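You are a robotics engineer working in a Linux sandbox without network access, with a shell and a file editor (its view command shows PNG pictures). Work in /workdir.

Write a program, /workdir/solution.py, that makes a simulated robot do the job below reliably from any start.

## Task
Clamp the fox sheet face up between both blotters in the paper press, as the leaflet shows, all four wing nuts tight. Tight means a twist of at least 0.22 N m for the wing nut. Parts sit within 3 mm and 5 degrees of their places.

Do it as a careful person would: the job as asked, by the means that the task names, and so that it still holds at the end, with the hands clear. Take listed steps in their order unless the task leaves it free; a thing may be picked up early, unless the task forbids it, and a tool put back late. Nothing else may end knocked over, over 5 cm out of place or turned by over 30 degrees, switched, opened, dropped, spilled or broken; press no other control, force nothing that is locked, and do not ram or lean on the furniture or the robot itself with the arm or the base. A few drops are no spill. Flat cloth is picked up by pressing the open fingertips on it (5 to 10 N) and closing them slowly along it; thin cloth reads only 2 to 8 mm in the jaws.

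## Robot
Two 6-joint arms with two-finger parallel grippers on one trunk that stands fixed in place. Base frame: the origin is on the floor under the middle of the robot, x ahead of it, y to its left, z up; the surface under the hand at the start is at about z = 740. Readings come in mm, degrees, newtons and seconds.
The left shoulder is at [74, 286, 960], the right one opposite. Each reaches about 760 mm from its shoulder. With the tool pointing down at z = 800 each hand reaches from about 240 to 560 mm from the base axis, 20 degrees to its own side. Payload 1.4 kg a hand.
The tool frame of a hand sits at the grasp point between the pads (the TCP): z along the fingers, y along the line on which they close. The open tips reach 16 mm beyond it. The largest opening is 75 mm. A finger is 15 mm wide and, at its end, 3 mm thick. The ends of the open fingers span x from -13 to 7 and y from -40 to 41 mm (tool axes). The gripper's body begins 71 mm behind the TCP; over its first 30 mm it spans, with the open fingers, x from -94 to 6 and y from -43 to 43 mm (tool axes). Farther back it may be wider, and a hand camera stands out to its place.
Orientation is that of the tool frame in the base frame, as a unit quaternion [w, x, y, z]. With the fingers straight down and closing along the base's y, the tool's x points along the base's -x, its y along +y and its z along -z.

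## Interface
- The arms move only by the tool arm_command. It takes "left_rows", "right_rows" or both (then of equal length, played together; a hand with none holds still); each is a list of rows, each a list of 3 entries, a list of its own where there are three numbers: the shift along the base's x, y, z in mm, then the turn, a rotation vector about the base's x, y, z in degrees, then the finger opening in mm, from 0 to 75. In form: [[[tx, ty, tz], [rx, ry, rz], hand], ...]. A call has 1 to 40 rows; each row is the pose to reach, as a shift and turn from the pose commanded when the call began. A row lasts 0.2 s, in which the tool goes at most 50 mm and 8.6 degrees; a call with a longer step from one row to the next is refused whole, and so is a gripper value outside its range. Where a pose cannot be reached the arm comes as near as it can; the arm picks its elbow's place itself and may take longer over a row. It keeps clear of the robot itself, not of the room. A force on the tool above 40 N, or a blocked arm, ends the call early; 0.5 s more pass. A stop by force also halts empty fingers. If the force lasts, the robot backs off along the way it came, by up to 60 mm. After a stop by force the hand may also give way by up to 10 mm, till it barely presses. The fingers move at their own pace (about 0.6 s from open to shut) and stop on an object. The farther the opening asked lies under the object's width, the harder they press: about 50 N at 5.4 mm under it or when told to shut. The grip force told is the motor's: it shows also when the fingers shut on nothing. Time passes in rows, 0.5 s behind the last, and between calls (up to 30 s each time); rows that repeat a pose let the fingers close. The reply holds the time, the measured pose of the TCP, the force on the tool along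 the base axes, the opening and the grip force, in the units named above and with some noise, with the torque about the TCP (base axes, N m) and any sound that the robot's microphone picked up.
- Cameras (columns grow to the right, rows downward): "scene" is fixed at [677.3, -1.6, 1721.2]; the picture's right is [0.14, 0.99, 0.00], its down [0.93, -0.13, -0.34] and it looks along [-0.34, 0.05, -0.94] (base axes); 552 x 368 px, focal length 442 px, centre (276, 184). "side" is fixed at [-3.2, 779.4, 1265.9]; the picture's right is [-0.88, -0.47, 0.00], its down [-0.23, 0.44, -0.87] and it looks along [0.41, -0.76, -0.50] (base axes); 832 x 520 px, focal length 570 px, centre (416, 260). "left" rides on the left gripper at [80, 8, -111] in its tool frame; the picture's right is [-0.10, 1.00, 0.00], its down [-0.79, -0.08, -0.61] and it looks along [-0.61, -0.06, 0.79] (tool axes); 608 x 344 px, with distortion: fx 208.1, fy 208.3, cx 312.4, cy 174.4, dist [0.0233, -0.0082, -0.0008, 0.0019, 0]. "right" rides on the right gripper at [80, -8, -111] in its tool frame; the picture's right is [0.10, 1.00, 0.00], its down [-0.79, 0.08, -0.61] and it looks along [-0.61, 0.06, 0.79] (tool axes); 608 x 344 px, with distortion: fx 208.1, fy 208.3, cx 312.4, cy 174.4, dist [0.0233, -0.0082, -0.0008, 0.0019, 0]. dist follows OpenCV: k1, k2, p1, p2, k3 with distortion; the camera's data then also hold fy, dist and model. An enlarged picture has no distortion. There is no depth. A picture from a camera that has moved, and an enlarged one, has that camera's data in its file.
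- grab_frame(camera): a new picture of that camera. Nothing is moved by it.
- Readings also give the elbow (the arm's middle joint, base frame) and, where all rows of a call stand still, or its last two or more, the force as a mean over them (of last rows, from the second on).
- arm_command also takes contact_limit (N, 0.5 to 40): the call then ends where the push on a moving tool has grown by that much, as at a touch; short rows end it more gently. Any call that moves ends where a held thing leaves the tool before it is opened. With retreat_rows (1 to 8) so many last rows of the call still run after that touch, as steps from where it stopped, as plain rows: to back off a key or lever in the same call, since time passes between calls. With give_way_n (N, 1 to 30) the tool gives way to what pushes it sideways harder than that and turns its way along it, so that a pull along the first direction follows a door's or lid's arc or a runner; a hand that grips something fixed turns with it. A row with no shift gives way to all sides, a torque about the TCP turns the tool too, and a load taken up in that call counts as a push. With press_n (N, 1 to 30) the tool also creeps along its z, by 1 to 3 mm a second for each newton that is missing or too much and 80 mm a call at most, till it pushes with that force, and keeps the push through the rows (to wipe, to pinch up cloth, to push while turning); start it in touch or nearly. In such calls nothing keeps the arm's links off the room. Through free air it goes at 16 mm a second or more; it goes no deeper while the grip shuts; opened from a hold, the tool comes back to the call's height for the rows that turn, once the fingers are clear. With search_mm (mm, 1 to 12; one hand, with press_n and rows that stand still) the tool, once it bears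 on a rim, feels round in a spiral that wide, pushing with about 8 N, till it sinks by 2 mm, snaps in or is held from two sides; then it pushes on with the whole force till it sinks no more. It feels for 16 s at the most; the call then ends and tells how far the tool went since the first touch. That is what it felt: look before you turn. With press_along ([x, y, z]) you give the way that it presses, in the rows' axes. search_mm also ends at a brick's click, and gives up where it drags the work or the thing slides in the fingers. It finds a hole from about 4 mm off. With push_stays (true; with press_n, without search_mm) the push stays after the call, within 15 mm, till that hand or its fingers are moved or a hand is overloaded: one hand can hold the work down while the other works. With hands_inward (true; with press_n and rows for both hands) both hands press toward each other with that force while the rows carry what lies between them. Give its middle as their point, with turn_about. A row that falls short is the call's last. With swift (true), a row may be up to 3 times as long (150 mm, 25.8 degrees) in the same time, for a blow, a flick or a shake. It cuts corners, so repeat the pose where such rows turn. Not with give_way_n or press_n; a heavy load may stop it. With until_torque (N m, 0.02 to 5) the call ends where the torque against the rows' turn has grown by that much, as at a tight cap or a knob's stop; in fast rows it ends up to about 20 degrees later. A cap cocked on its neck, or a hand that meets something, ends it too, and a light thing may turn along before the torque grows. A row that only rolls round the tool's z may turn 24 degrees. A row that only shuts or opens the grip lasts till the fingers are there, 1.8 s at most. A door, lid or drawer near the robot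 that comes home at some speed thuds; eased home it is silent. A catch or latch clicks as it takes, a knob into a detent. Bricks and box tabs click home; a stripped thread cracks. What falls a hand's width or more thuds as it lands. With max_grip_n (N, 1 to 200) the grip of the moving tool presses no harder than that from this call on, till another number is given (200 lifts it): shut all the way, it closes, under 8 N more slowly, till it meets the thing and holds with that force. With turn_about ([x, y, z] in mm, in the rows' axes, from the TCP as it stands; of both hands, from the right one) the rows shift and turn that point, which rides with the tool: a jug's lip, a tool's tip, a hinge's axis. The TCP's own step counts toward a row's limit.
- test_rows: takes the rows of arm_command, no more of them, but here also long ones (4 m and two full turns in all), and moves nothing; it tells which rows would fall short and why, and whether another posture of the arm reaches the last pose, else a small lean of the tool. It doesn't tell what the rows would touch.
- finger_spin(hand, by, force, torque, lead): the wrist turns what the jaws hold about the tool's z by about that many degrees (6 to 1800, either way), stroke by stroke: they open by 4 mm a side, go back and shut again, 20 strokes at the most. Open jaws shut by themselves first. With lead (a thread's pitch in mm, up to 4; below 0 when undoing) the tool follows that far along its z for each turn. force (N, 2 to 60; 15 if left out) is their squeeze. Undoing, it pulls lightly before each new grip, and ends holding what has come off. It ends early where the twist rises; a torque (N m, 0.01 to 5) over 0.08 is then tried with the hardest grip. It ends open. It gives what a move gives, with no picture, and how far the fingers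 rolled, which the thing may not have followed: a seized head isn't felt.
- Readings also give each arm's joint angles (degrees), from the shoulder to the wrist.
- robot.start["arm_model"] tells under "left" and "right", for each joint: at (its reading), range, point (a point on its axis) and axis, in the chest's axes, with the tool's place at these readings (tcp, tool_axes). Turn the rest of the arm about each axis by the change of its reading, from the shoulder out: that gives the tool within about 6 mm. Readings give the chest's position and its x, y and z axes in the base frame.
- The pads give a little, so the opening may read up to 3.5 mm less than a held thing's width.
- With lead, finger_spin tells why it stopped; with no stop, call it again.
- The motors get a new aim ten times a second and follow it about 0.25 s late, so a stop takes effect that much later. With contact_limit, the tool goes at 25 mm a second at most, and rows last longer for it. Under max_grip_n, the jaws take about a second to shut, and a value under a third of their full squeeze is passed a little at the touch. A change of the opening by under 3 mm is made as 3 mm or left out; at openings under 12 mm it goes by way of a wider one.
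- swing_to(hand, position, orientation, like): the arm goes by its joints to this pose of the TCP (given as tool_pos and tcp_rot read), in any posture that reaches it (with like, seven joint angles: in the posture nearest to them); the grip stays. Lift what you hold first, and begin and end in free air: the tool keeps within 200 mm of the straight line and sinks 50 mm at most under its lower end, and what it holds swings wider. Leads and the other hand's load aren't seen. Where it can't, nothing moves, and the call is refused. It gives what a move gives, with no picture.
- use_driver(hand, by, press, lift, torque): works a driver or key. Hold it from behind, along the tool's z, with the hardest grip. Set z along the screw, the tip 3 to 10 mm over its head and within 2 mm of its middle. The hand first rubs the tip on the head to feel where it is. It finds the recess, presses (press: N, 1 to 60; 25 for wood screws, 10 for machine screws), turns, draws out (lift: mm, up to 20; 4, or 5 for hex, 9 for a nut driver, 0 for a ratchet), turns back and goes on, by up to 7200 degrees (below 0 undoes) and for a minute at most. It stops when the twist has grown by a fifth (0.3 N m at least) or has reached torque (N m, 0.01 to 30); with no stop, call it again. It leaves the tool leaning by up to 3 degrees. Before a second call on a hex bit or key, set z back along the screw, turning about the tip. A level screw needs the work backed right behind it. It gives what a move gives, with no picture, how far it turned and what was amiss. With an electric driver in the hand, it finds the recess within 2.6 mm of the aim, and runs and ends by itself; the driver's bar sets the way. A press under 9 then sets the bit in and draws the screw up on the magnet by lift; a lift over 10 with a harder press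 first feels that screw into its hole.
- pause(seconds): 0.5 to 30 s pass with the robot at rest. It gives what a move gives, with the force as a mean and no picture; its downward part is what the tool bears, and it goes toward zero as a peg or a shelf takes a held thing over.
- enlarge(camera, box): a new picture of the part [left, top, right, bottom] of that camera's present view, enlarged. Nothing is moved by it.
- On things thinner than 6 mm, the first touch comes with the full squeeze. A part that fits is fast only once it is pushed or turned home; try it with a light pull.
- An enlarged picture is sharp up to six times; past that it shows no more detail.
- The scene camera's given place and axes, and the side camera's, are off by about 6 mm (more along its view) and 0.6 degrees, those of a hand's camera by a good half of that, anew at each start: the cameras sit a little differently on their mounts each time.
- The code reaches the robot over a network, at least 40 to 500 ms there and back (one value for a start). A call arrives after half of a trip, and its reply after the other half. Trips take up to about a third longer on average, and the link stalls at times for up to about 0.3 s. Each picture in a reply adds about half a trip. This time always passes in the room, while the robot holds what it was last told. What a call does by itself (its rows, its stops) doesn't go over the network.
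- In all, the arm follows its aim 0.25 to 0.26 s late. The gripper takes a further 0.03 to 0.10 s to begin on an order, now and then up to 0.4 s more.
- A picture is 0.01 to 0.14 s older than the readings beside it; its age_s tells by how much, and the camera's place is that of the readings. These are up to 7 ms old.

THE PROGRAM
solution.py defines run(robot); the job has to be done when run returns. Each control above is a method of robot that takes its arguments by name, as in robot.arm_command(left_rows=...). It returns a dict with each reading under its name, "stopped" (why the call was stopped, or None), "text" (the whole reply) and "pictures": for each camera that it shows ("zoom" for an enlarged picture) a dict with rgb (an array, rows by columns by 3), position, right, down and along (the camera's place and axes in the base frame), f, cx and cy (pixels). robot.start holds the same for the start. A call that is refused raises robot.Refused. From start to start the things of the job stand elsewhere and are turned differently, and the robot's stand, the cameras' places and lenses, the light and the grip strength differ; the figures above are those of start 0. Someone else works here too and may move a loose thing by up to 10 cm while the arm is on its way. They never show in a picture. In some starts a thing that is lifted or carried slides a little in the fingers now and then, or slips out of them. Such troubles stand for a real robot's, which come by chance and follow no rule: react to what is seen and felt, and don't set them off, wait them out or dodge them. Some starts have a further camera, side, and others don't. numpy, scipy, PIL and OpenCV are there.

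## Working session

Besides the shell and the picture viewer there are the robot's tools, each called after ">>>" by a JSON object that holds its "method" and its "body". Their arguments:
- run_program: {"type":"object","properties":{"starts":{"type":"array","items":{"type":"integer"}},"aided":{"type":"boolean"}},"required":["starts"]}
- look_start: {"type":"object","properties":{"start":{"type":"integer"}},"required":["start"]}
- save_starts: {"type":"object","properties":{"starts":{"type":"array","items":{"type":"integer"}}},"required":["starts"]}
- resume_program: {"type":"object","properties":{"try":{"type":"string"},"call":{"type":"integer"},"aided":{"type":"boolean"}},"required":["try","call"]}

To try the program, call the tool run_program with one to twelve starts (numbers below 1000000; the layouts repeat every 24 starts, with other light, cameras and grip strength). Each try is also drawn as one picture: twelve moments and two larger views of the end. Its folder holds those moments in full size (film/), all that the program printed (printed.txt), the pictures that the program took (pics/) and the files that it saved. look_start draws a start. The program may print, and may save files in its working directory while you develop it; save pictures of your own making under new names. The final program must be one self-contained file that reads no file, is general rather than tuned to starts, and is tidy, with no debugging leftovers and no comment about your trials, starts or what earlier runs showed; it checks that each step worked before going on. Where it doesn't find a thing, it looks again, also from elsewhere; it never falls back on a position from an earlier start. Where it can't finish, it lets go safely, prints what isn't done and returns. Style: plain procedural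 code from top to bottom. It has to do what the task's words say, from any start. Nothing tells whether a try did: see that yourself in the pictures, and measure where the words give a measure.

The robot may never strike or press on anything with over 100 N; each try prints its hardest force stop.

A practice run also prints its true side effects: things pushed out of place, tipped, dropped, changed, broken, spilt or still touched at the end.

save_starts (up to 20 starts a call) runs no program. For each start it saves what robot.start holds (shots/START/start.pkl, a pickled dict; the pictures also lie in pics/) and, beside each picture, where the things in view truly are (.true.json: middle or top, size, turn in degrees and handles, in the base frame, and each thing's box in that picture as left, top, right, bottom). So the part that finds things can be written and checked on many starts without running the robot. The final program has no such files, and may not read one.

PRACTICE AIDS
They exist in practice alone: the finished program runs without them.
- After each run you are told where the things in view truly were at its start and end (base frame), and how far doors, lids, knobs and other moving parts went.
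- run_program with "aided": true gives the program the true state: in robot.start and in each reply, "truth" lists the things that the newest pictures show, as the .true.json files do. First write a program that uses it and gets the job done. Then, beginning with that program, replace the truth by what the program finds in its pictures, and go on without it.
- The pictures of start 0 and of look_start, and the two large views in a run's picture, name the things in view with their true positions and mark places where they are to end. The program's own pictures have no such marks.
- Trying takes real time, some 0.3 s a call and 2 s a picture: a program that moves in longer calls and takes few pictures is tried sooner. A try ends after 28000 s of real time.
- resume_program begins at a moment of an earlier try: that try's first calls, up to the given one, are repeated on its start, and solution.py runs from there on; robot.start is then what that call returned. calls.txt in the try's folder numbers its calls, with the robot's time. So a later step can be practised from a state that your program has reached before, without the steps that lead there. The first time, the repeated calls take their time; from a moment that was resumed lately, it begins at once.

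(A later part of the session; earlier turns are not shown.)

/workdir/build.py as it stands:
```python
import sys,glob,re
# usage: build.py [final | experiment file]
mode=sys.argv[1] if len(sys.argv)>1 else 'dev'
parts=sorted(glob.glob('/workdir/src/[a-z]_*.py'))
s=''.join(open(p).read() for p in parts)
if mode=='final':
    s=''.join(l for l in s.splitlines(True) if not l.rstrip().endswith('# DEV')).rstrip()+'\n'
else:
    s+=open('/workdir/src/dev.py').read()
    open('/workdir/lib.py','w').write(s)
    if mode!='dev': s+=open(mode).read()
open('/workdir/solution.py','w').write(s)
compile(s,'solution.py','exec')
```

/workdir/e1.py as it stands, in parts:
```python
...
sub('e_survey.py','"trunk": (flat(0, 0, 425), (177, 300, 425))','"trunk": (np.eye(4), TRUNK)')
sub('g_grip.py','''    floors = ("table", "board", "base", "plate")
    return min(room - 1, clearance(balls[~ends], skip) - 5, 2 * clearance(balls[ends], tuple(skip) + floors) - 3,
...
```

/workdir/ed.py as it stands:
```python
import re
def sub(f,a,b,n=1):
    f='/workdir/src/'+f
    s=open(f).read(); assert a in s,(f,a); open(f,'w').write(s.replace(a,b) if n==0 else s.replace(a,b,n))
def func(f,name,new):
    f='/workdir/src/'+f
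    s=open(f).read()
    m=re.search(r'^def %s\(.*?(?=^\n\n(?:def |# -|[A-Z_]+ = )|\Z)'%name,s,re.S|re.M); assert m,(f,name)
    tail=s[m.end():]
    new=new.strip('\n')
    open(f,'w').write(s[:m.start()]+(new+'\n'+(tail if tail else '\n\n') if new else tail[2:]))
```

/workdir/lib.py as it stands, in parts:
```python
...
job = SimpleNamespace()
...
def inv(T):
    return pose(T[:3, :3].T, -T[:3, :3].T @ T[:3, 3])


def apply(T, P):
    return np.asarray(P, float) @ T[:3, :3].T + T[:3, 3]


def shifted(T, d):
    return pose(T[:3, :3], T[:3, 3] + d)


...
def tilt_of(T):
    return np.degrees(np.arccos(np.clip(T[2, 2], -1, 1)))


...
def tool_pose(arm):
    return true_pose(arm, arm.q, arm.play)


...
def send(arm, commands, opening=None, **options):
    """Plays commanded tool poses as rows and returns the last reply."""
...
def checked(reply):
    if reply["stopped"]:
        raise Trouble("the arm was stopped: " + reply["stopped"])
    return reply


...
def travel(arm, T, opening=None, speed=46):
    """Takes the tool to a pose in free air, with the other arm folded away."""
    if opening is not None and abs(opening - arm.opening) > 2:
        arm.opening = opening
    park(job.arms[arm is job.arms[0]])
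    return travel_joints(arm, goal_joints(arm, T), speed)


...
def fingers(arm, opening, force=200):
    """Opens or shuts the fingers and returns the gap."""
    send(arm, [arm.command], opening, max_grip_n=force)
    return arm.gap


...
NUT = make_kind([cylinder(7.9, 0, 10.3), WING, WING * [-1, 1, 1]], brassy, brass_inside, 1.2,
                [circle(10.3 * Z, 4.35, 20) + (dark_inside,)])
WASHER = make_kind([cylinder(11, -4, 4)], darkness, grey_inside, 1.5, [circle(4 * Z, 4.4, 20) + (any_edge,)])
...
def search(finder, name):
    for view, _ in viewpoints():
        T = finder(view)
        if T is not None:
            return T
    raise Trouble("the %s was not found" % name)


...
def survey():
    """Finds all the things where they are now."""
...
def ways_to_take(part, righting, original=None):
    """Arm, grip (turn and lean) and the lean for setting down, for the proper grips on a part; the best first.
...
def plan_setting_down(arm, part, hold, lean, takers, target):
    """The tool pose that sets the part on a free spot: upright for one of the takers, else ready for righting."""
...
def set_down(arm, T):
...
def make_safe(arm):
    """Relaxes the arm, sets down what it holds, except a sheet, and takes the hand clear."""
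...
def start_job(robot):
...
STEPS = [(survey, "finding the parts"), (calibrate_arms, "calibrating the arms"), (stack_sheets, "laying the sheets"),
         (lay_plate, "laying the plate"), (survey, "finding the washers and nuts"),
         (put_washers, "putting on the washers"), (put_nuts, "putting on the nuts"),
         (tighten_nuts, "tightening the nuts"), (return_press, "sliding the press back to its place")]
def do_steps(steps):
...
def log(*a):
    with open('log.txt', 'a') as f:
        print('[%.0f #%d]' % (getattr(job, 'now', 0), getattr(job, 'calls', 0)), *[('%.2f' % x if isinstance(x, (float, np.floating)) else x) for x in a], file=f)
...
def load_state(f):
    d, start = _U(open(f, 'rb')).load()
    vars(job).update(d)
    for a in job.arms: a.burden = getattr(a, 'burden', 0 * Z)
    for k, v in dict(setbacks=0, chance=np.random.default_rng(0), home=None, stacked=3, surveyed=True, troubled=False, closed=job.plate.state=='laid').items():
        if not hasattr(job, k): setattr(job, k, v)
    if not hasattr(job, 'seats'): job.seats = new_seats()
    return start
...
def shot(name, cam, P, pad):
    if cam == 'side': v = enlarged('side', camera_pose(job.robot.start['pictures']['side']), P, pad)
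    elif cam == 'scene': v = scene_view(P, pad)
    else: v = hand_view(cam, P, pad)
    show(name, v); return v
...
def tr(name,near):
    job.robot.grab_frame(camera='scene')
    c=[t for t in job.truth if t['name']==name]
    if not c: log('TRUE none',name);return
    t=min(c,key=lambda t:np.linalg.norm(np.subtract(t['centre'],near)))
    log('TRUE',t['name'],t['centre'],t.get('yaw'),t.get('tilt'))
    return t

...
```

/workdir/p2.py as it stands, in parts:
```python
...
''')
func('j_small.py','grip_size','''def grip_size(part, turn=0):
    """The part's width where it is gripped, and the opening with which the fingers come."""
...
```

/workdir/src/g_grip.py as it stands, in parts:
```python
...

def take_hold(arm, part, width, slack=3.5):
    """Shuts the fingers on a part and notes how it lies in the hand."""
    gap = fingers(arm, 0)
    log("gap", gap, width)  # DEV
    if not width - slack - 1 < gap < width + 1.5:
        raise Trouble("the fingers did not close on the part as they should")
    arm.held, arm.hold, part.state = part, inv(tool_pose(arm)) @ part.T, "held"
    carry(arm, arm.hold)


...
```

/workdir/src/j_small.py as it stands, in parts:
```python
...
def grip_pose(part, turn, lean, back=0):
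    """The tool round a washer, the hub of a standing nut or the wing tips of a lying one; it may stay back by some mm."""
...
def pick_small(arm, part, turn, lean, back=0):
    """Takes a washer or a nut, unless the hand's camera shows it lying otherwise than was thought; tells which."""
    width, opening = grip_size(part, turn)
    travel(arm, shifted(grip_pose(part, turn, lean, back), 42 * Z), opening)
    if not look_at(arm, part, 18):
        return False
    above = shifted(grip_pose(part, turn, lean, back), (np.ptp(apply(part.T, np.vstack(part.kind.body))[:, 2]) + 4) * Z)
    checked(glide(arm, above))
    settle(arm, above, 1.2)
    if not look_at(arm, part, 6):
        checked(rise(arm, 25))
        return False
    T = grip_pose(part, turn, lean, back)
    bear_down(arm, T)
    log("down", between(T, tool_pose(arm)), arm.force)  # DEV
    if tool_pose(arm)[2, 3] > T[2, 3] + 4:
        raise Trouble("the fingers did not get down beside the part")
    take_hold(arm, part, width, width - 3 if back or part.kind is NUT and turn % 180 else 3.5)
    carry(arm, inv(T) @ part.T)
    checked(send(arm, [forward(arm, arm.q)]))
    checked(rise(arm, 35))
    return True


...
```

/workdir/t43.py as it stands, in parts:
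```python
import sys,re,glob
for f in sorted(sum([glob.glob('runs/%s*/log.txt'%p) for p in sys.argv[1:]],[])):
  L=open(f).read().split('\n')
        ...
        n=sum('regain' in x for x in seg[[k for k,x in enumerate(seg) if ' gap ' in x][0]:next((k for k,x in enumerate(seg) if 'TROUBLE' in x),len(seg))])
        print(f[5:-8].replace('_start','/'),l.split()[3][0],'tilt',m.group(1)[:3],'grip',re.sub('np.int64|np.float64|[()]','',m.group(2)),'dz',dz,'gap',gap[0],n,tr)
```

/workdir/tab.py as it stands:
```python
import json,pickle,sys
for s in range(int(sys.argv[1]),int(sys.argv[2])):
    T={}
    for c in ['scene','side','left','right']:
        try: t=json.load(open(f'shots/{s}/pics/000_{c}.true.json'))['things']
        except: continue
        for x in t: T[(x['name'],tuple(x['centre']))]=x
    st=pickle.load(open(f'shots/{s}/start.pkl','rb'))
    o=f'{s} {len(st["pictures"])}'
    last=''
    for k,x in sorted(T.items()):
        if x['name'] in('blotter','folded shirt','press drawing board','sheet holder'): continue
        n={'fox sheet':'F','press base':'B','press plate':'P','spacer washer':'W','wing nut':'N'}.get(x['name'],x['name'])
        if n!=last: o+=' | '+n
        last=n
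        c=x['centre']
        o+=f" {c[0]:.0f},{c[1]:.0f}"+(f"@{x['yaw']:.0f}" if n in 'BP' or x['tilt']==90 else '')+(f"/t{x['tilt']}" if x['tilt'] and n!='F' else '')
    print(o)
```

```bash
cd /workdir && python3 - <<'E'
from ed import *
sub('g_grip.py','''def take_hold(arm, part, width, slack=3.5):
    """Shuts the fingers on a part and notes how it lies in the hand."""
    gap = fingers(arm, 0)
''','''def take_hold(arm, part, width, slack=3.5, force=200):
    """Shuts the fingers on a part and notes how it lies in the hand."""
    gap = fingers(arm, 0, force)
''')
sub('j_small.py','''    take_hold(arm, part, width, width - 3 if back or part.kind is NUT and turn % 180 else 3.5)
''','''    take_hold(arm, part, width, width - 3 if back or part.kind is NUT and turn % 180 else 3.5, job.force if width > 30 else 200)
''')
E
cat > exp16.py <<'E'
def run(robot):
    start_job(robot); do_steps(STEPS[:2])
    for i in range(9):
        job.force = (200, 20, 9)[i % 3]
        try:
            for arm in job.arms: make_safe(arm)
            survey()
            nuts = [n for n in job.nuts if 70 < tilt_of(n.T) < 105]
            nuts = nuts[i % 2:] + nuts[:i % 2]
            done = False
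            for part in nuts:
                ways = ways_to_take(part, True)
                for arm, grip, later in ways[(i // 3) % 2:12]:
                    T = plan_setting_down(arm, part, inv(grip_pose(part, *grip)) @ part.T, later, [], job.base)
                    if T is not None:
                        done = True
                        log("MOVE", arm.name, part.T[:3, 3], tilt_of(part.T), grip, later, T[:3, 3], 'F', job.force)
                        if pick_small(arm, part, *grip):
                            back = shifted(tool_pose(arm), -35 * Z); gaps = [arm.gap]
                            travel(arm, shifted(T, 35 * Z)); gaps.append(arm.gap)
                            checked(send(arm, [arm.command] * 15)); gaps.append(arm.gap)
                            shot('held', arm, apply(tool_pose(arm) @ arm.hold, np.vstack(NUT.body)), 15)
                            tr('wing nut', tool_pose(arm)[:3, 3])
                            log('HELD', job.force, gaps, tilt_of(tool_pose(arm) @ arm.hold))
                            set_down(arm, back)
                        break
                if done: break
            if not done: log('NONE'); break
        except Trouble as e:
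            log('TROUBLE', job.force, repr(e))
E
python3 build.py exp16.py; python3 tab.py 0 24 | cut -c1-200
```

```text
0 4 | F 483,-111 | B 503,34@-87 | P 469,273@-3 | W 281,168 295,432 344,22 349,74 | N 326,-246 326,-184 326,-122 342,-73@87/t90
1 4 | F 533,-11 | B 508,200@-90 | P 523,455@-90 | W 334,592 375,382 394,600/t37 474,327 | N 370,0@20/t90 376,-84 376,40 387,-160@90/t90
2 4 | F 533,-11 | B 508,200@-90 | P 539,542@0 | W 332,544 341,211 355,321 375,427 | N 369,-100@14/t90 376,-146 376,-22 377,20@148/t90
3 4 | F 583,-61 | B 558,150@-90 | P 597,409@-86 | W 374,273/t40 381,188 384,523 536,539 | N 426,-196 426,-10 438,-86@70/t90 441,-143@-55/t90
4 4 | F 533,-61 | B 508,150@-90 | P 533,407@83 | W 324,164/t40 339,289 377,518 608,272 | N 376,-196 376,-134 376,-72 376,-10
5 4 | F 583,-11 | B 560,167@-91 | P 584,480@-96 | W 385,338 392,230 393,550 422,598/t46 | N 426,-146 426,-84 426,-22 426,40
6 4 | F 533,-211 | B 508,0@-90 | P 523,255@-90 | W 344,128 360,392 440,132 504,379 | N 376,-346 376,-284 376,-222 394,-150@-165/t90
7 4 | F 533,-111 | B 508,100@-90 | P 523,355@-90 | W 324,112/t44 345,413 374,312 440,502/t30 | N 364,-240@-21/t90 365,-194@-120/t90 376,-122 376,-60
8 4 | F 583,-11 | B 558,200@-90 | P 573,455@-90 | W 382,441 395,281 413,586 489,329 | N 405,55@138/t90 412,-34@92/t90 426,-146 426,-84
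9 4 | F 533,-111 | B 508,100@-90 | P 523,355@-90 | W 322,489/t33 341,387 358,223 415,476 | N 376,-246 376,-184 376,-122 376,-60
10 4 | F 583,-11 | B 558,200@-90 | P 507,597@-2/t4 | W 372,381/t33 372,491/t31 407,242 435,426 | N 425,49@-112/t90 426,-146 426,-84 426,-22
11 4 | F 483,-211 | B 458,0@-90 | P 470,355@163 | W 273,106/t38 274,48/t42 340,150 497,171 | N 320,-295@-64/t90 326,-346 326,-222 326,-160
12 4 | F 483,-11 | leaflet 740,233 | B 458,200@-90 | P 478,549@30 | W 282,570 311,481 422,333 532,332 | N 326,-84 326,-22 326,40 333,-152@136/t90
13 4 | F 483,-111 | B 458,100@-90 | P 473,355@-90 | W 275,499/t32 285,427 306,54 474,229 | N 326,-246 326,-184 337,-82@178/t90 343,-129@-36/t90
14 4 | F 533,-211 | B 508,0@-90 | P 549,335@-2 | W 329,111 371,316 392,127 446,125 | N 354,-243@154/t90 376,-346 376,-284 376,-160
15 4 | F 533,-161 | B 508,50@-90 | P 523,305@-90 | W 335,438 370,173 415,430 477,173 | N 376,-234 376,-172 376,-110 384,-306@-57/t90
16 4 | F 483,-161 | B 458,50@-90 | P 510,300@3 | W 273,221/t36 286,394 311,273 320,448/t41 | N 326,-296 326,-234 326,-172 326,-110
17 4 | F 533,-111 | B 508,100@-90 | P 523,355@-90 | W 332,363 370,222 463,485 529,234 | N 367,-174@-5/t90 376,-246 376,-60 389,-133@-134/t90
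18 4 | F 533,-61 | B 508,150@-90 | P 523,405@-90 | W 324,220/t40 342,367 393,529 503,537 | N 376,-196 376,-134 376,-72 378,5@72/t90
19 4 | F 483,-161 | B 458,50@-90 | P 519,295@2 | W 275,193/t43 303,426 341,184 386,428 | N 312,-315@-179/t90 326,-234 326,-172 326,-110
20 4 | F 483,-161 | B 466,19@-89 | P 481,369@-177 | W 274,245/t38 326,214 447,212 493,209 | N 309,-216@-65/t90 326,-172 326,-110 327,-280@-84/t90
21 4 | F 583,-161 | B 558,50@-90 | P 540,258@92 | W 396,437 397,74 469,449/t39 530,449/t44 | N 425,-189@91/t90 426,-296 426,-234 426,-110
22 4 | F 483,-61 | B 433,144@179 | P 498,431@-170 | W 274,388/t40 300,223 325,481 351,336 | N 326,-180@-162/t90 326,-134 326,-72 334,-38@-6/t90
23 4 | F 583,-61 | B 532,166@75 | P 573,405@-90 | W 392,496 405,366 417,419 461,531 | N 426,-134 426,-72 426,-10 442,-212@35/t90
```

>>> {"method": "run_program", "body": {"starts": [1,3,7,17], "aided": true}}

```text
start 1: the program ran to its end; ended at 559 s after 456 calls; force stops 0; side effects: none; picture: runs/058_start1/film.png
truly, at the start (base frame, mm): press base middle [508.0, 200.0, 776.0], turned -90.0 degrees; blotter middle [533.0, -58.0, 815.0], turned 90.0 degrees; fox sheet middle [533.0, -11.0, 805.0], turned -90.0 degrees; blotter middle [533.0, -108.0, 815.0], turned 90.0 degrees; press plate middle [523.0, 455.0, 767.0], turned -90.0 degrees; spacer washer middle [474.0, 327.0, 752.0], turned 33.0 degrees; spacer washer middle [334.0, 592.0, 752.0], turned -153.0 degrees; spacer washer middle [394.0, 600.0, 749.0], turned 162.0 degrees; spacer washer middle [375.0, 382.0, 752.0], turned -24.0 degrees; wing nut middle [376.0, 40.0, 758.0], turned 160.0 degrees; wing nut middle [370.0, 0.0, 756.0], turned 20.0 degrees; wing nut middle [376.0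, -84.0, 758.0], turned -170.0 degrees; wing nut middle [387.0, -160.0, 756.0], turned 90.0 degrees; folded shirt middle [453.0, -545.0, 771.0], turned -89.0 degrees; folded shirt middle [463.0, -540.0, 750.0], turned -91.0 degrees
truly, at the end (base frame, mm): press base middle [508.0, 200.0, 776.0], turned -90.0 degrees; blotter middle [533.0, -58.0, 815.0], turned 90.0 degrees; fox sheet middle [533.0, -11.0, 805.0], turned -90.0 degrees; blotter middle [533.0, -108.0, 815.0], turned 90.0 degrees; press plate middle [523.0, 455.0, 767.0], turned -90.0 degrees; spacer washer middle [474.0, 327.0, 752.0], turned 33.0 degrees; spacer washer middle [334.0, 592.0, 752.0], turned -153.0 degrees; spacer washer middle [394.0, 600.0, 749.0], turned 162.0 degrees; spacer washer middle [375.0, 382.0, 752.0], turned -24.0 degrees; wing nut middle [376.0, 40.0, 758.0], turned 160.0 degrees; wing nut middle [378.0, 8.0, 756.0], turned 25.0 degrees; wing nut middle [376.0, -84.0, 758.0], turned -170.0 degrees; wing nut middle [387.0, -162.0, 756.0], turned 90.0 degrees

start 3: the program ran to its end; ended at 131 s after 96 calls; force stops 0; side effects: none; picture: runs/058_start3/film.png
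truly, at the start (base frame, mm): press base middle [558.0, 150.0, 776.0], turned -90.0 degrees; blotter middle [583.0, -108.0, 815.0], turned 90.0 degrees; fox sheet middle [583.0, -61.0, 805.0], turned -90.0 degrees; blotter middle [583.0, -158.0, 815.0], turned 90.0 degrees; press plate middle [597.0, 409.0, 767.0], turned -86.0 degrees; spacer washer middle [384.0, 523.0, 752.0], turned -89.0 degrees; spacer washer middle [381.0, 188.0, 752.0], turned 137.0 degrees; spacer washer middle [374.0, 273.0, 750.0], turned 17.0 degrees; spacer washer middle [536.0, 539.0, 752.0], turned 101.0 degrees; wing nut middle [426.0, -10.0, 758.0], turned 160.0 degrees; wing nut middle [438.0, -86.0, 756.0], turned 70.0 degrees; wing nut middle [441.0, -143.0, 756.0], turned -55.0 degrees; wing nut middle [426.0, -196.0, 758.0], turned -155.0 degrees; folded shirt middle [503.0, -595.0, 771.0], turned -89.0 degrees; folded shirt middle [513.0, -591.0, 750.0], turned -91.0 degrees
truly, at the end (base frame, mm): press base middle [558.0, 150.0, 776.0], turned -90.0 degrees; blotter middle [583.0, -108.0, 815.0], turned 90.0 degrees; fox sheet middle [583.0, -61.0, 805.0], turned -90.0 degrees; blotter middle [583.0, -158.0, 815.0], turned 90.0 degrees; press plate middle [597.0, 409.0, 767.0], turned -86.0 degrees; spacer washer middle [384.0, 523.0, 752.0], turned -89.0 degrees; spacer washer middle [381.0, 188.0, 752.0], turned 137.0 degrees; spacer washer middle [374.0, 273.0, 750.0], turned 17.0 degrees; spacer washer middle [536.0, 539.0, 752.0], turned 101.0 degrees; wing nut middle [426.0, -10.0, 758.0], turned 160.0 degrees; wing nut middle [438.0, -86.0, 756.0], turned 70.0 degrees; wing nut middle [441.0, -143.0, 756.0], turned -55.0 degrees; wing nut middle [426.0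, -196.0, 758.0], turned -155.0 degrees

start 7: the program ran to its end; ended at 589 s after 561 calls; force stops 0; side effects: none; picture: runs/058_start7/film.png
truly, at the start (base frame, mm): press base middle [508.0, 100.0, 776.0], turned -90.0 degrees; blotter middle [533.0, -158.0, 815.0], turned 90.0 degrees; fox sheet middle [533.0, -111.0, 805.0], turned -90.0 degrees; blotter middle [533.0, -208.0, 815.0], turned 90.0 degrees; press plate middle [523.0, 355.0, 767.0], turned -90.0 degrees; spacer washer middle [374.0, 312.0, 752.0], turned 1.0 degrees; spacer washer middle [324.0, 112.0, 750.0], turned 152.0 degrees; spacer washer middle [345.0, 413.0, 752.0], turned -150.0 degrees; spacer washer middle [440.0, 502.0, 749.0], turned 115.0 degrees; wing nut middle [376.0, -60.0, 758.0], turned 160.0 degrees; wing nut middle [376.0, -122.0, 758.0], turned 175.0 degrees; wing nut middle [365.0, -194.0, 756.0], turned -120.0 degrees; wing nut middle [364.0, -240.0, 756.0], turned -21.0 degrees; folded shirt middle [453.0, -645.0, 771.0], turned -89.0 degrees; press drawing board middle [488.0, 100.0, 744.0], turned -90.0 degrees; folded shirt middle [463.0, -640.0, 750.0], turned -91.0 degrees
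truly, at the end (base frame, mm): press base middle [508.0, 100.0, 776.0], turned -90.0 degrees; blotter middle [533.0, -158.0, 815.0], turned 90.0 degrees; fox sheet middle [533.0, -111.0, 805.0], turned -90.0 degrees; blotter middle [533.0, -208.0, 815.0], turned 90.0 degrees; press plate middle [523.0, 355.0, 767.0], turned -90.0 degrees; spacer washer middle [374.0, 312.0, 752.0], turned 1.0 degrees; spacer washer middle [324.0, 112.0, 750.0], turned 151.0 degrees; spacer washer middle [345.0, 413.0, 752.0], turned -150.0 degrees; spacer washer middle [440.0, 502.0, 749.0], turned 116.0 degrees; wing nut middle [376.0, -60.0, 758.0], turned 160.0 degrees; wing nut middle [376.0, -122.0, 758.0], turned 175.0 degrees; wing nut middle [367.0, -192.0, 756.0], turned -120.0 degrees; wing nut middle [385.0, -227.0, 756.0], turned -21.0 degrees; sheet holder middle [533.0, -160.0, 762.0], turned -90.0 degrees; press drawing board middle [488.0, 100.0, 744.0], turned -90.0 degrees; folded shirt middle [463.0, -640.0, 750.0], turned -91.0 degrees

start 17: the program ran to its end; ended at 629 s after 496 calls; force stops 0; side effects: none; picture: runs/058_start17/film.png
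truly, at the start (base frame, mm): press base middle [508.0, 100.0, 776.0], turned -90.0 degrees; blotter middle [533.0, -158.0, 815.0], turned 90.0 degrees; fox sheet middle [533.0, -111.0, 805.0], turned -90.0 degrees; blotter middle [533.0, -208.0, 815.0], turned 90.0 degrees; press plate middle [523.0, 355.0, 767.0], turned -90.0 degrees; spacer washer middle [529.0, 234.0, 752.0], turned -180.0 degrees; spacer washer middle [463.0, 485.0, 752.0], turned -31.0 degrees; spacer washer middle [370.0, 222.0, 752.0], turned -111.0 degrees; spacer washer middle [332.0, 363.0, 752.0], turned 3.0 degrees; wing nut middle [376.0, -60.0, 758.0], turned 160.0 degrees; wing nut middle [389.0, -133.0, 756.0], turned -134.0 degrees; wing nut middle [367.0, -174.0, 756.0], turned -5.0 degrees; wing nut middle [376.0, -246.0, 758.0], turned -155.0 degrees; press drawing board middle [488.0, 100.0, 744.0], turned -90.0 degrees; sheet holder middle [533.0, -160.0, 762.0], turned -90.0 degrees
truly, at the end (base frame, mm): press base middle [508.0, 100.0, 776.0], turned -90.0 degrees; blotter middle [533.0, -158.0, 815.0], turned 90.0 degrees; fox sheet middle [533.0, -111.0, 805.0], turned -90.0 degrees; blotter middle [533.0, -208.0, 815.0], turned 90.0 degrees; press plate middle [523.0, 355.0, 767.0], turned -90.0 degrees; spacer washer middle [529.0, 234.0, 752.0], turned -180.0 degrees; spacer washer middle [463.0, 485.0, 752.0], turned -31.0 degrees; spacer washer middle [370.0, 222.0, 752.0], turned -111.0 degrees; spacer washer middle [332.0, 363.0, 752.0], turned 3.0 degrees; wing nut middle [376.0, -60.0, 758.0], turned 160.0 degrees; wing nut middle [387.0, -132.0, 758.0], turned -73.0 degrees; wing nut middle [380.0, -153.0, 756.0], turned -12.0 degrees; wing nut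 middle [376.0, -246.0, 758.0], turned -155.0 degrees; sheet holder middle [533.0, -160.0, 762.0], turned -90.0 degrees; press drawing board middle [488.0, 100.0, 744.0], turned -90.0 degrees; leaflet middle [800.0, 31.0, 873.0], turned -95.0 degrees
```

```bash
cd /workdir; for s in 1 3 7 17; do echo == $s; grep -E "MOVE|HELD|TROUBLE|TRUE|NONE| gap " runs/058_start$s/log.txt | sed 's/\[[0-9]* #[0-9]*\] //; s/np.int64//g; s/  */ /g' | awk '/MOVE/{printf "\n"} {printf "%s | ", $0}' | sed 's/MOVE \([lr]\)[a-z]* \[[^]]*\]/\1/; s/\[[^]]*\] F/F/; s/TRUE wing nut \[[^]]*\]//' | cut -c1-200; echo; done
```

```text
== 1

r 92.03 (180, 41) -28 F 200 | gap 37.40 39.50 |  21.00 21 | HELD 200 [37.4, 37.4, 37.4] 21.89 | 
r 89.31 (180, 41) -28 F 20 | gap 37.90 39.50 |  21.00 21 | HELD 20 [37.9, 37.9, 37.9] 22.13 | 
r 89.41 (180, 35) -28 F 9 | 
r 89.34 (180, 41) -28 F 200 | gap 37.40 39.50 |  21.00 20 | HELD 200 [37.2, 37.2, 37.2] 22.03 | 
r 91.08 (180, 35) -28 F 20 | gap 37.90 39.50 |  22.00 27 | HELD 20 [37.9, 37.9, 37.9] 28.49 | 
r 91.13 (180, 35) -28 F 9 | gap 37.90 39.50 |  21.00 27 | HELD 9 [37.9, 37.9, 37.9] 28.16 | 
r 90.99 (180, 41) -28 F 200 | gap 37.40 39.50 |  22.00 22 | HELD 200 [37.4, 37.4, 37.4] 22.22 | NONE | 

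== 3
NONE | 

== 7

r 88.79 (180, 41) -28 F 200 | gap 37.40 39.50 |  -130.00 21 | HELD 200 [37.4, 37.4, 37.4] 21.32 | 
r 88.96 (180, 41) -28 F 20 | gap 38.10 39.50 |  -129.00 20 | HELD 20 [37.7, 37.7, 37.7] 21.28 | 
r 88.73 (180, 41) -28 F 9 | gap 38.10 39.50 |  -128.00 20 | HELD 9 [38.1, 38.1, 38.1] 20.80 | 
r 88.12 (0, -13) 44 F 200 | gap 37.40 39.50 |  83.00 32 | HELD 200 [37.4, 37.4, 37.4] 31.40 | 
r 88.87 (0, -19) 44 F 20 | gap 37.70 39.50 |  82.00 25 | HELD 20 [37.7, 37.7, 37.7] 24.55 | 
r 89.39 (0, -25) 44 F 9 | gap 37.70 39.50 |  81.00 18 | HELD 9 [37.7, 37.7, 37.7] 18.20 | 
r 88.72 (0, -25) 44 F 200 | gap 37.70 39.50 |  81.00 19 | HELD 200 [37.4, 37.4, 37.4] 18.55 | 
r 88.42 (0, -25) 44 F 20 | gap 37.70 39.50 |  81.00 18 | HELD 20 [37.7, 37.7, 37.7] 18.27 | 
r 89.25 (0, -13) 44 F 9 | gap 37.70 39.50 |  84.00 31 | HELD 9 [37.7, 37.7, 37.7] 30.76 | 

== 17

r 88.99 (0, -13) 44 F 200 | gap 37.60 39.50 |  112.00 33 | HELD 200 [37.6, 37.6, 37.6] 32.03 | 
r 89.80 (180, 41) -28 F 20 | gap 17.60 39.50 | TROUBLE 20 Trouble('the fingers did not close on the part as they should') | 
r 89.16 (0, -19) 44 F 9 | gap 37.80 39.50 |  110.00 25 | HELD 9 [37.8, 37.8, 37.8] 25.61 | 
r 89.06 (0, -19) 44 F 200 | gap 37.40 39.50 |  109.00 25 | HELD 200 [37.4, 37.2, 37.2] 25.05 | 
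r 88.77 (0, -19) 44 F 20 | gap 37.80 39.50 |  111.00 24 | HELD 20 [37.8, 37.8, 37.8] 25.59 | 
r 88.67 (0, -19) 44 F 9 | gap 37.80 39.50 |  110.00 25 | HELD 9 [37.8, 37.8, 37.8] 25.55 | 
r 88.89 (180, 41) -28 F 200 | gap 37.40 39.50 |  -173.00 20 | HELD 200 [37.4, 37.4, 37.4] 21.09 | 
r 88.66 (180, 41) -28 F 20 | gap 37.60 39.50 | TROUBLE 20 Trouble('the arm was stopped: stopped in row 4 (right hand): the held thing left the tool; the commanded pose is now the measured one') | 
r 89.35 (0, -25) 44 F 9 | gap 37.80 39.50 |  109.00 18 | HELD 9 [37.8, 37.8, 37.8] 18.21 | 
```

```bash
cd /workdir && for a in "73 482 500" "75 470 492" "83 694 714"; do set -- $a; echo == $1; sed -n "$2,$3p" runs/051_start$1/log.txt | grep -v -E "census|_plate" | sed 's/  */ /g' | cut -c1-170; done; sed -n 640,646p runs/051_start73/calls.txt | cut -c1-300
```

```text
== 73
[938 #627] MOVE right [364.98 2.61 754.48] 88.64 (180, 41) -28 [389.91 11.49 770.93]
[939 #628] regain left False [-0.54 0.29 -0.55 -0.05 0.19 0.05]
[945 #630] regain right False [-0.35 0.73 -1.33 0.4 0.07 -0.06]
[951 #632] 192_look [-2.52 1.12 1.91 1.34 2.25 -0.72] 0.76
[955 #636] 193_look [-1.09 1.28 0.49 0. -0.09 0.29] 0.68
[958 #638] bear -0.47 [ 0.5 -1.1 4.4]
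[958 #638] down [ 2.65 -0.02 -0.47 0.13 -0.41 -0.12] [ 0.5 -1.1 4.4]
[960 #639] gap 36.90 39.50
[964 #642] regain right False [-1.12 -1.08 -1.93 -0.24 0.24 -0.03]
[969 #644] >> arm_command stopped in row 7 (right hand): the held thing left the tool; the commanded pose is now the measured one
[969 #644] TROUBLE put_nuts Trouble('the arm was stopped: stopped in row 7 (right hand): the held thing left the tool; the commanded pose is now the measured one')
[969 #644] snapshot trouble644
[975 #649] regain right True [-0.46 -1.99 -0.92 -0.43 0.2 -0.07]
[978 #652] regain right False [-0.23 -1.14 -1.22 -0.25 0.09 -0.03]
[983 #655] bear -3.50 [-2. -1.6 1. ]
[984 #656] bear -3.61 [-1.8 -0.4 1. ]
[987 #659] 194_look [ -7.93 8.6 0.08 -22.22 9.18 -74.89] 0.70
[990 #661] regain right False [-0.83 -0.9 -1.29 -0.24 0.18 0.01]
== 75
[777 #586] snapshot down1
[777 #586] MOVE right [421.73 -81.8 755.87] 88.07 (0, -13) 44 [395.78 -0.06 769.49]
[778 #587] regain left False [ 0.73 0.15 -0.48 -0.1 -0.08 0. ]
[782 #589] regain right False [-0.11 0.14 -0.35 0.41 -0. -0.02]
[787 #591] 193_look [-5.62 -2.48 -0.28 -9.76 4.61 -1.98] 0.87
[789 #594] 194_look [-0.68 0.87 0.85 -1.09 -0.06 0.17] 0.91
[792 #596] bear -1.24 [-0.1 1.5 3.3]
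[792 #596] down [ 0.98 -0.03 -1.24 0.15 -0.36 0.15] [-0.1 1.5 3.3]
[793 #597] gap 37.10 39.50
[796 #600] regain right False [-0.03 0.34 -2.32 -0.1 0.07 -0.01]
[799 #601] >> arm_command stopped in row 8 (right hand): the held thing left the tool; the commanded pose is now the measured one
[799 #601] TROUBLE put_nuts Trouble('the arm was stopped: stopped in row 8 (right hand): the held thing left the tool; the commanded pose is now the measured one')
[799 #601] snapshot trouble601
[804 #606] regain right True [ 0.07 -0.74 -1.45 -0.18 0.29 -0.18]
[809 #610] regain right False [ 0.18 0.04 -1.72 -0.16 0.18 -0. ]
[814 #620] 200_small [ 434. -146.] 0.68 [ 444.2 -140.65 754.19] 89.58 0.99
[814 #621] 201_small [ 420. -200.] 0.62 [ 418.45 -196.68 747.61] 1.00 0.98
[814 #622] 202_small [424. -48.] 0.33 [424.36 -47.83 747.74] 1.26 0.98
== 83
[1470 #928] 280_small [ 322. -308.] 0.72 [ 311.15 -307.45 754.69] 88.65 0.96
[1470 #928] MOVE right [ 311.15 -307.45 754.69] 88.65 (0, -13) 44 [364.89 -42.57 769.57]
[1475 #929] regain right False [ 0.37 0.32 -0.22 0.11 0.17 0.06]
[1478 #931] 281_look [-4.03 -1.06 1.51 -0.12 0.5 0.19] 0.92
[1484 #937] 282_look [ 0.06 0.71 0.74 0.51 -0.23 0.2 ] 0.91
[1486 #938] down [ 0.39 -0.84 0.18 -0.06 -0.19 -0.05] [ 0. -0.8 6.6]
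[1487 #939] gap 37.40 39.50
[1490 #942] regain right False [-1.06 0. 0.11 0.04 0.23 -0.13]
[1496 #944] >> arm_command stopped in row 7 (right hand): the held thing left the tool; the commanded pose is now the measured one
[1496 #944] TROUBLE put_nuts Trouble('the arm was stopped: stopped in row 7 (right hand): the held thing left the tool; the commanded pose is now the measured one')
[1496 #944] snapshot trouble944
[1502 #949] regain right True [-0.94 -1.02 -0.81 -0.13 0.25 0.01]
[1505 #952] regain right False [-0.78 0.02 0.33 0.04 0.08 0.02]
[1511 #956] bear 1.07 [-1. 0.3 4.1]
[1514 #959] 283_look [ -5.46 1.87 -0.52 23.19 -24.85 83.81] 0.83
[1517 #961] regain right False [-0.58 -0.29 -0.15 0.1 -0. -0.06]
640 961.0 s arm_command
641 962.7 s arm_command
642 963.5 s swing_to
643 966.9 s arm_command
644 968.9 s arm_command
645 970.6 s pause
646 971.5 s arm_command
```

```bash
cd /workdir && cat > t44.py <<'E'
import sys,re,glob,pickle
import numpy as np
np.set_printoptions(precision=0,suppress=True)
from off import *
for f in sorted(sum([glob.glob('runs/%s*/log.txt'%p) for p in sys.argv[1:]],[])):
  L=open(f).read().split('\n')
  for i,l in enumerate(L):
    if 'TROUBLE put_nuts' in l and 'left the tool' in l:
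        n=int(re.search(r'#(\d+)',l).group(1))
        k=max(j for j in range(i) if ' gap ' in L[j]); g=int(re.search(r'#(\d+)',L[k]).group(1))
        try: load_state(f[:-7]+'state_trouble%d.pkl'%n)
        except Exception as e: print(f,e); continue
        arm=next(a for a in job.arms if a.held)
        T=tool_pose(arm)@arm.hold
        print(f[5:-8].replace('_start','/'),'calls',n-g,re.search(r'row \d+',l).group(0),'gap',arm.gap,'bottom z %.0f tilt %.0f'%(apply(T,np.vstack(NUT.body))[:,2].min(),tilt_of(T)),'F',arm.force)
E
python3 t44.py 04[6-9] 051
```

```text
046/49 calls 2 row 4 gap 0.0 bottom z 784 tilt 91 F [ 0.7  0.5 -0.9]
046/65 calls 3 row 16 gap 0.0 bottom z 812 tilt 22 F [ 0.2  0.6 -0.6]
046/65 calls 6 row 8 gap 14.4 bottom z 745 tilt 34 F [-2.  -1.8  1.3]
047/51 calls 4 row 7 gap 0.0 bottom z 782 tilt 58 F [ 1.6  2.3 -0.1]
047/51 calls 6 row 1 gap 13.9 bottom z 743 tilt 27 F [-0.2  0.4  0.3]
047/51 calls 4 row 6 gap 0.0 bottom z 854 tilt 2 F [-2.4  0.2 -0.9]
047/56 calls 4 row 17 gap 0.0 bottom z 830 tilt 19 F [-0.7 -0.6  1. ]
051/72 calls 4 row 7 gap 0.0 bottom z 796 tilt 65 F [1.2 0.6 0.5]
051/72 calls 4 row 3 gap 0.0 bottom z 817 tilt 88 F [-1.8  0.8 -0.7]
051/73 calls 5 row 7 gap 14.8 bottom z 746 tilt 22 F [ 0.8 -0.9  1.1]
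051/73 calls 5 row 7 gap 4.2 bottom z 748 tilt 32 F [ 0.1 -0.6  1.8]
051/75 calls 4 row 8 gap 0.0 bottom z 784 tilt 54 F [ 2.2 -0.1 -0.2]
051/77 calls 2 row 4 gap 0.0 bottom z 779 tilt 1 F [ 0.5 -0.5 -0.1]
051/77 calls 7 row 1 gap 13.9 bottom z 740 tilt 32 F [-0.3 -1.3  0.1]
051/78 calls 6 row 1 gap 14.3 bottom z 746 tilt 22 F [-2.5  0.3  1.4]
051/80 calls 7 row 8 gap 13.8 bottom z 747 tilt 20 F [-0.1  0.5  1.1]
051/80 calls 4 row 14 gap 0.0 bottom z 792 tilt 26 F [0.3 0.3 0.1]
051/83 calls 5 row 7 gap 13.8 bottom z 749 tilt 32 F [-0.1 -1.2  2.6]
```

```bash
cd /workdir && cat > t45.py <<'E'
import sys,re,glob
import numpy as np
for f in sorted(sum([glob.glob('runs/%s*/log.txt'%p) for p in sys.argv[1:]],[])):
  L=open(f).read().split('\n')
  v=lambda l:np.array([float(x) for x in re.findall(r'-?\d+\.\d*',l[l.index('[',5):l.index(']',l.index('[',5))])])
  held=[v(l) for l in L if re.search(r'\d_held \[',l)]
  big=[round(float(np.hypot(*h[:2]))) for h in held if np.hypot(*h[:2])>5]
  inh=[round(float(np.linalg.norm(v(l)[:3]))) for l in L if '_inhand' in l and np.linalg.norm(v(l)[:3])>5]
  hold=[v(l) for l in L if re.search(r'\d_hold \[',l)]
  hx=[round(float(h[0])) for h in hold if abs(h[0]-np.median([k[0] for k in hold]))>3.5]
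  print(f[5:-8].replace('_start','/'),'sheet',big,'plate',inh,'small',hx[:8],'wingtip',sum(bool(re.search(r' gap 3[678]\.',l)) for l in L),'left',sum('TROUBLE' in l and 'left the' in l for l in L))
E
python3 t45.py 046 047 051
```

```text
046/49 sheet [6] plate [] small [5, 5] wingtip 3 left 1
046/50 sheet [] plate [] small [] wingtip 2 left 0
046/52 sheet [] plate [] small [] wingtip 0 left 1
046/55 sheet [5] plate [] small [] wingtip 2 left 0
046/56 sheet [] plate [] small [0, 0, 0, -1, 1, 1, 1, 0] wingtip 0 left 0
046/57 sheet [] plate [] small [] wingtip 0 left 0
046/58 sheet [] plate [] small [] wingtip 0 left 0
046/59 sheet [] plate [] small [-4, -4, -4, -4, -4, -4, -4, -4] wingtip 1 left 0
046/61 sheet [6] plate [] small [] wingtip 0 left 0
046/63 sheet [7, 5, 5] plate [] small [] wingtip 0 left 0
046/64 sheet [6] plate [] small [] wingtip 0 left 0
046/65 sheet [] plate [] small [] wingtip 3 left 2
047/50 sheet [] plate [] small [] wingtip 0 left 0
047/51 sheet [5, 6, 6] plate [] small [] wingtip 6 left 4
047/53 sheet [7] plate [] small [] wingtip 0 left 0
047/55 sheet [14, 13, 14, 10, 12] plate [] small [] wingtip 0 left 0
047/56 sheet [] plate [] small [] wingtip 3 left 1
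047/58 sheet [] plate [7] small [] wingtip 1 left 0
047/59 sheet [] plate [] small [] wingtip 0 left 0
047/61 sheet [] plate [] small [] wingtip 0 left 0
047/63 sheet [7, 15, 14] plate [] small [] wingtip 1 left 0
047/67 sheet [] plate [] small [] wingtip 0 left 0
047/68 sheet [] plate [] small [] wingtip 3 left 0
047/69 sheet [] plate [] small [] wingtip 1 left 0
051/72 sheet [7] plate [5] small [] wingtip 4 left 2
051/73 sheet [] plate [] small [] wingtip 2 left 2
051/74 sheet [8, 6, 11] plate [] small [] wingtip 2 left 0
051/75 sheet [5, 7] plate [] small [] wingtip 2 left 1
051/76 sheet [8, 5] plate [] small [] wingtip 0 left 0
051/77 sheet [] plate [] small [] wingtip 1 left 2
051/78 sheet [] plate [] small [] wingtip 1 left 1
051/79 sheet [7] plate [8] small [] wingtip 2 left 0
051/80 sheet [] plate [] small [6, 6, 6, 6] wingtip 3 left 2
051/81 sheet [8] plate [] small [] wingtip 0 left 0
051/82 sheet [] plate [6, 6, 6, 5, 6, 6, 6, 5, 7] small [] wingtip 0 left 1
051/83 sheet [] plate [] small [] wingtip 1 left 1
```

```bash
cd /workdir && cat > t46.py <<'E'
import sys,re,glob
import numpy as np
for f in sorted(sum([glob.glob('runs/%s*/log.txt'%p) for p in sys.argv[1:]],[])):
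  L=open(f).read().split('\n'); out=[]; cur=None
  for l in L:
    m=re.search(' (WASHER|NUT) ',l)
    if m: cur=[m.group(1)[0]]; out.append(cur)
    if re.search(r'\d_hold \[',l) and cur is not None:
        v=[float(x) for x in re.findall(r'-?\d+\.\d*',l[l.index('_hold'):])]
        cur.append(v)
  print(f[5:-8].replace('_start','/'),' '.join('%s%.0f'%(c[0],np.median([v[6]-c[1][2] for v in c[1:]]))+('!' if np.median([v[3] for v in c[1:]])<0.6 else '') for c in out if len(c)>1))
E
python3 t46.py 047 051
```

```text
047/50 
047/51 W0 W-0 W0 W-2 N1 N1 N1 N1 N0
047/53 
047/55 
047/56 W-0 W0 W-1 W-0 N-0 N-0 N0
047/58 W-0 W-0 W-0 W0 N0 N-1 N-0 N1 N-0 N-1 N0 N0 N-0 N0 N1 N0 N0 N0
047/59 
047/61 
047/63 W-0 W-0 W-0 W-0 N0 N0 N0 N-0
047/67 
047/68 W1 W0 W1 W0 N-0 N1 N1 N1
047/69 W1 W0 W1 W1 N0 N0 N0 N1
051/72 W0 W0 W1 W0 N1 N1 N0 N1
051/73 W0 W-0 W0 W-0 N0 N0 N1 N0
051/74 W0 W0 W0 W1 W1 W1 W0 W1 W1 W0 W-0 N1 N0 N1 N0
051/75 W1 W1 W1 W1 N1 N2 N1 N0! N1
051/76 W-0 W0 W0 W0 N-0 N0 N0 N0
051/77 W0 W0 W0 W-0 N0 N0 N0 N-1
051/78 W0 W-0 W1 W0 N0 N0 N1 N0
051/79 W1 W1 W1 W1 N1 N1 N2 N1
051/80 W-0 W-0 W-0 W-1 N0 N1 N1
051/81 W-0 W0 W0 W0 N0 N1 N0 N1 N0
051/82 W-0 W-1
051/83 W1 W-0 W1 W-0 N-0 N0 N0 N1
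```

>>> {"method": "run_program", "body": {"starts": [72,49,65,73], "aided": true}}

```text
start 72: the program ran to its end; ended at 99 s after 94 calls; force stops 0; side effects: none; picture: runs/059_start72/film.png
truly, at the start (base frame, mm): press base middle [503.0, 34.0, 776.0], turned -87.0 degrees; blotter middle [483.0, -158.0, 815.0], turned 90.0 degrees; fox sheet middle [483.0, -111.0, 805.0], turned -90.0 degrees; blotter middle [483.0, -208.0, 815.0], turned 90.0 degrees; press plate middle [469.0, 273.0, 767.0], turned -3.0 degrees; spacer washer middle [349.0, 74.0, 752.0], turned 48.0 degrees; spacer washer middle [344.0, 22.0, 752.0], turned -143.0 degrees; spacer washer middle [281.0, 168.0, 752.0], turned 123.0 degrees; spacer washer middle [295.0, 432.0, 752.0], turned 133.0 degrees; wing nut middle [342.0, -73.0, 756.0], turned 87.0 degrees; wing nut middle [326.0, -122.0, 758.0], turned 175.0 degrees; wing nut middle [326.0, -184.0, 758.0], turned -170.0 degrees; wing nut middle [326.0, -246.0, 758.0], turned -155.0 degrees; sheet holder middle [483.0, -160.0, 762.0], turned -90.0 degrees; press drawing board middle [438.0, 100.0, 744.0], turned -90.0 degrees
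truly, at the end (base frame, mm): press base middle [503.0, 34.0, 776.0], turned -87.0 degrees; blotter middle [483.0, -158.0, 815.0], turned 90.0 degrees; fox sheet middle [483.0, -111.0, 805.0], turned -90.0 degrees; blotter middle [483.0, -208.0, 815.0], turned 90.0 degrees; press plate middle [469.0, 273.0, 767.0], turned -3.0 degrees; spacer washer middle [349.0, 74.0, 752.0], turned 48.0 degrees; spacer washer middle [344.0, 22.0, 752.0], turned -143.0 degrees; spacer washer middle [281.0, 168.0, 752.0], turned 123.0 degrees; spacer washer middle [295.0, 432.0, 752.0], turned 133.0 degrees; wing nut middle [342.0, -73.0, 756.0], turned 87.0 degrees; wing nut middle [326.0, -122.0, 758.0], turned 175.0 degrees; wing nut middle [326.0, -184.0, 758.0], turned -170.0 degrees; wing nut middle [326.0, -246.0, 758.0], turned -155.0 degrees; folded shirt middle [403.0, -645.0, 771.0], turned -89.0 degrees; folded shirt middle [413.0, -641.0, 750.0], turned -91.0 degrees

start 49: the program ran to its end; ended at 457 s after 347 calls; force stops 0; side effects: none; picture: runs/059_start49/film.png
truly, at the start (base frame, mm): press base middle [508.0, 200.0, 776.0], turned -90.0 degrees; blotter middle [533.0, -58.0, 815.0], turned 90.0 degrees; fox sheet middle [533.0, -11.0, 805.0], turned -90.0 degrees; blotter middle [533.0, -108.0, 815.0], turned 90.0 degrees; press plate middle [523.0, 455.0, 767.0], turned -90.0 degrees; spacer washer middle [474.0, 327.0, 752.0], turned 33.0 degrees; spacer washer middle [334.0, 592.0, 752.0], turned -153.0 degrees; spacer washer middle [395.0, 600.0, 749.0], turned 162.0 degrees; spacer washer middle [375.0, 382.0, 752.0], turned -25.0 degrees; wing nut middle [376.0, 40.0, 758.0], turned 160.0 degrees; wing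 nut middle [370.0, -1.0, 756.0], turned 19.0 degrees; wing nut middle [376.0, -84.0, 758.0], turned -170.0 degrees; wing nut middle [387.0, -160.0, 756.0], turned 90.0 degrees; folded shirt middle [453.0, -545.0, 771.0], turned -89.0 degrees; press drawing board middle [488.0, 200.0, 744.0], turned -90.0 degrees; folded shirt middle [463.0, -541.0, 750.0], turned -91.0 degrees
truly, at the end (base frame, mm): press base middle [508.0, 200.0, 776.0], turned -90.0 degrees; blotter middle [533.0, -58.0, 815.0], turned 90.0 degrees; fox sheet middle [533.0, -11.0, 805.0], turned -90.0 degrees; blotter middle [533.0, -108.0, 815.0], turned 90.0 degrees; press plate middle [523.0, 455.0, 767.0], turned -90.0 degrees; spacer washer middle [474.0, 327.0, 752.0], turned 33.0 degrees; spacer washer middle [334.0, 592.0, 752.0], turned -153.0 degrees; spacer washer middle [395.0, 600.0, 749.0], turned 162.0 degrees; spacer washer middle [375.0, 382.0, 752.0], turned -25.0 degrees; wing nut middle [376.0, 40.0, 758.0], turned 160.0 degrees; wing nut middle [366.0, -6.0, 755.0], turned 176.0 degrees; wing nut middle [376.0, -84.0, 758.0], turned -170.0 degrees; wing nut middle [387.0, -163.0, 756.0], turned 90.0 degrees; sheet holder middle [533.0, -60.0, 762.0], turned -90.0 degrees; press drawing board middle [488.0, 200.0, 744.0], turned -90.0 degrees

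start 65: the program ran to its end; ended at 508 s after 457 calls; force stops 0; side effects: none; picture: runs/059_start65/film.png
truly, at the start (base frame, mm): press base middle [508.0, 100.0, 776.0], turned -90.0 degrees; blotter middle [533.0, -158.0, 815.0], turned 90.0 degrees; fox sheet middle [533.0, -111.0, 805.0], turned -90.0 degrees; blotter middle [533.0, -208.0, 815.0], turned 90.0 degrees; press plate middle [523.0, 355.0, 767.0], turned -90.0 degrees; spacer washer middle [529.0, 234.0, 752.0], turned -180.0 degrees; spacer washer middle [463.0, 485.0, 752.0], turned -31.0 degrees; spacer washer middle [370.0, 222.0, 752.0], turned -111.0 degrees; spacer washer middle [332.0, 363.0, 752.0], turned 3.0 degrees; wing nut middle [376.0, -60.0, 758.0], turned 160.0 degrees; wing nut middle [389.0, -133.0, 756.0], turned -134.0 degrees; wing nut middle [367.0, -174.0, 756.0], turned -5.0 degrees; wing nut middle [376.0, -246.0, 758.0], turned -155.0 degrees; sheet holder middle [533.0, -160.0, 762.0], turned -90.0 degrees; press drawing board middle [488.0, 100.0, 744.0], turned -90.0 degrees
truly, at the end (base frame, mm): press base middle [508.0, 100.0, 776.0], turned -90.0 degrees; blotter middle [533.0, -158.0, 815.0], turned 90.0 degrees; fox sheet middle [533.0, -111.0, 805.0], turned -90.0 degrees; blotter middle [533.0, -208.0, 815.0], turned 90.0 degrees; press plate middle [523.0, 355.0, 767.0], turned -90.0 degrees; spacer washer middle [529.0, 234.0, 752.0], turned 180.0 degrees; spacer washer middle [463.0, 485.0, 752.0], turned -31.0 degrees; spacer washer middle [370.0, 222.0, 752.0], turned -111.0 degrees; spacer washer middle [332.0, 363.0, 752.0], turned 3.0 degrees; wing nut middle [376.0, -60.0, 758.0], turned 160.0 degrees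; wing nut middle [351.0, -133.0, 758.0], turned 143.0 degrees; wing nut middle [370.0, -178.0, 755.0], turned -1.0 degrees; wing nut middle [376.0, -246.0, 758.0], turned -155.0 degrees

start 73: the program ran to its end; ended at 344 s after 310 calls; force stops 0; side effects: none; picture: runs/059_start73/film.png
truly, at the start (base frame, mm): press base middle [508.0, 200.0, 776.0], turned -90.0 degrees; blotter middle [533.0, -58.0, 815.0], turned 90.0 degrees; fox sheet middle [533.0, -11.0, 805.0], turned -90.0 degrees; blotter middle [533.0, -108.0, 815.0], turned 90.0 degrees; press plate middle [523.0, 455.0, 767.0], turned -90.0 degrees; spacer washer middle [474.0, 327.0, 752.0], turned 33.0 degrees; spacer washer middle [334.0, 592.0, 752.0], turned -153.0 degrees; spacer washer middle [395.0, 600.0, 749.0], turned 162.0 degrees; spacer washer middle [375.0, 382.0, 752.0], turned -25.0 degrees; wing nut middle [376.0, 40.0, 758.0], turned 160.0 degrees; wing nut middle [370.0, -1.0, 756.0], turned 19.0 degrees; wing nut middle [376.0, -84.0, 758.0], turned -170.0 degrees; wing nut middle [387.0, -160.0, 756.0], turned 90.0 degrees; folded shirt middle [453.0, -545.0, 771.0], turned -89.0 degrees; press drawing board middle [488.0, 200.0, 744.0], turned -90.0 degrees; folded shirt middle [463.0, -541.0, 750.0], turned -91.0 degrees
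truly, at the end (base frame, mm): press base middle [508.0, 200.0, 776.0], turned -90.0 degrees; blotter middle [533.0, -58.0, 815.0], turned 90.0 degrees; fox sheet middle [533.0, -11.0, 805.0], turned -90.0 degrees; blotter middle [533.0, -108.0, 815.0], turned 90.0 degrees; press plate middle [523.0, 455.0, 767.0], turned -90.0 degrees; spacer washer middle [474.0, 327.0, 752.0], turned 33.0 degrees; spacer washer middle [334.0, 592.0, 752.0], turned -153.0 degrees; spacer washer middle [395.0, 600.0, 749.0], turned 162.0 degrees; spacer washer middle [375.0, 382.0, 752.0], turned -25.0 degrees; wing nut middle [376.0, 40.0, 758.0], turned 160.0 degrees; wing nut middle [372.0, 2.0, 756.0], turned 26.0 degrees; wing nut middle [376.0, -84.0, 758.0], turned -170.0 degrees; wing nut middle [387.0, -163.0, 756.0], turned 90.0 degrees
```

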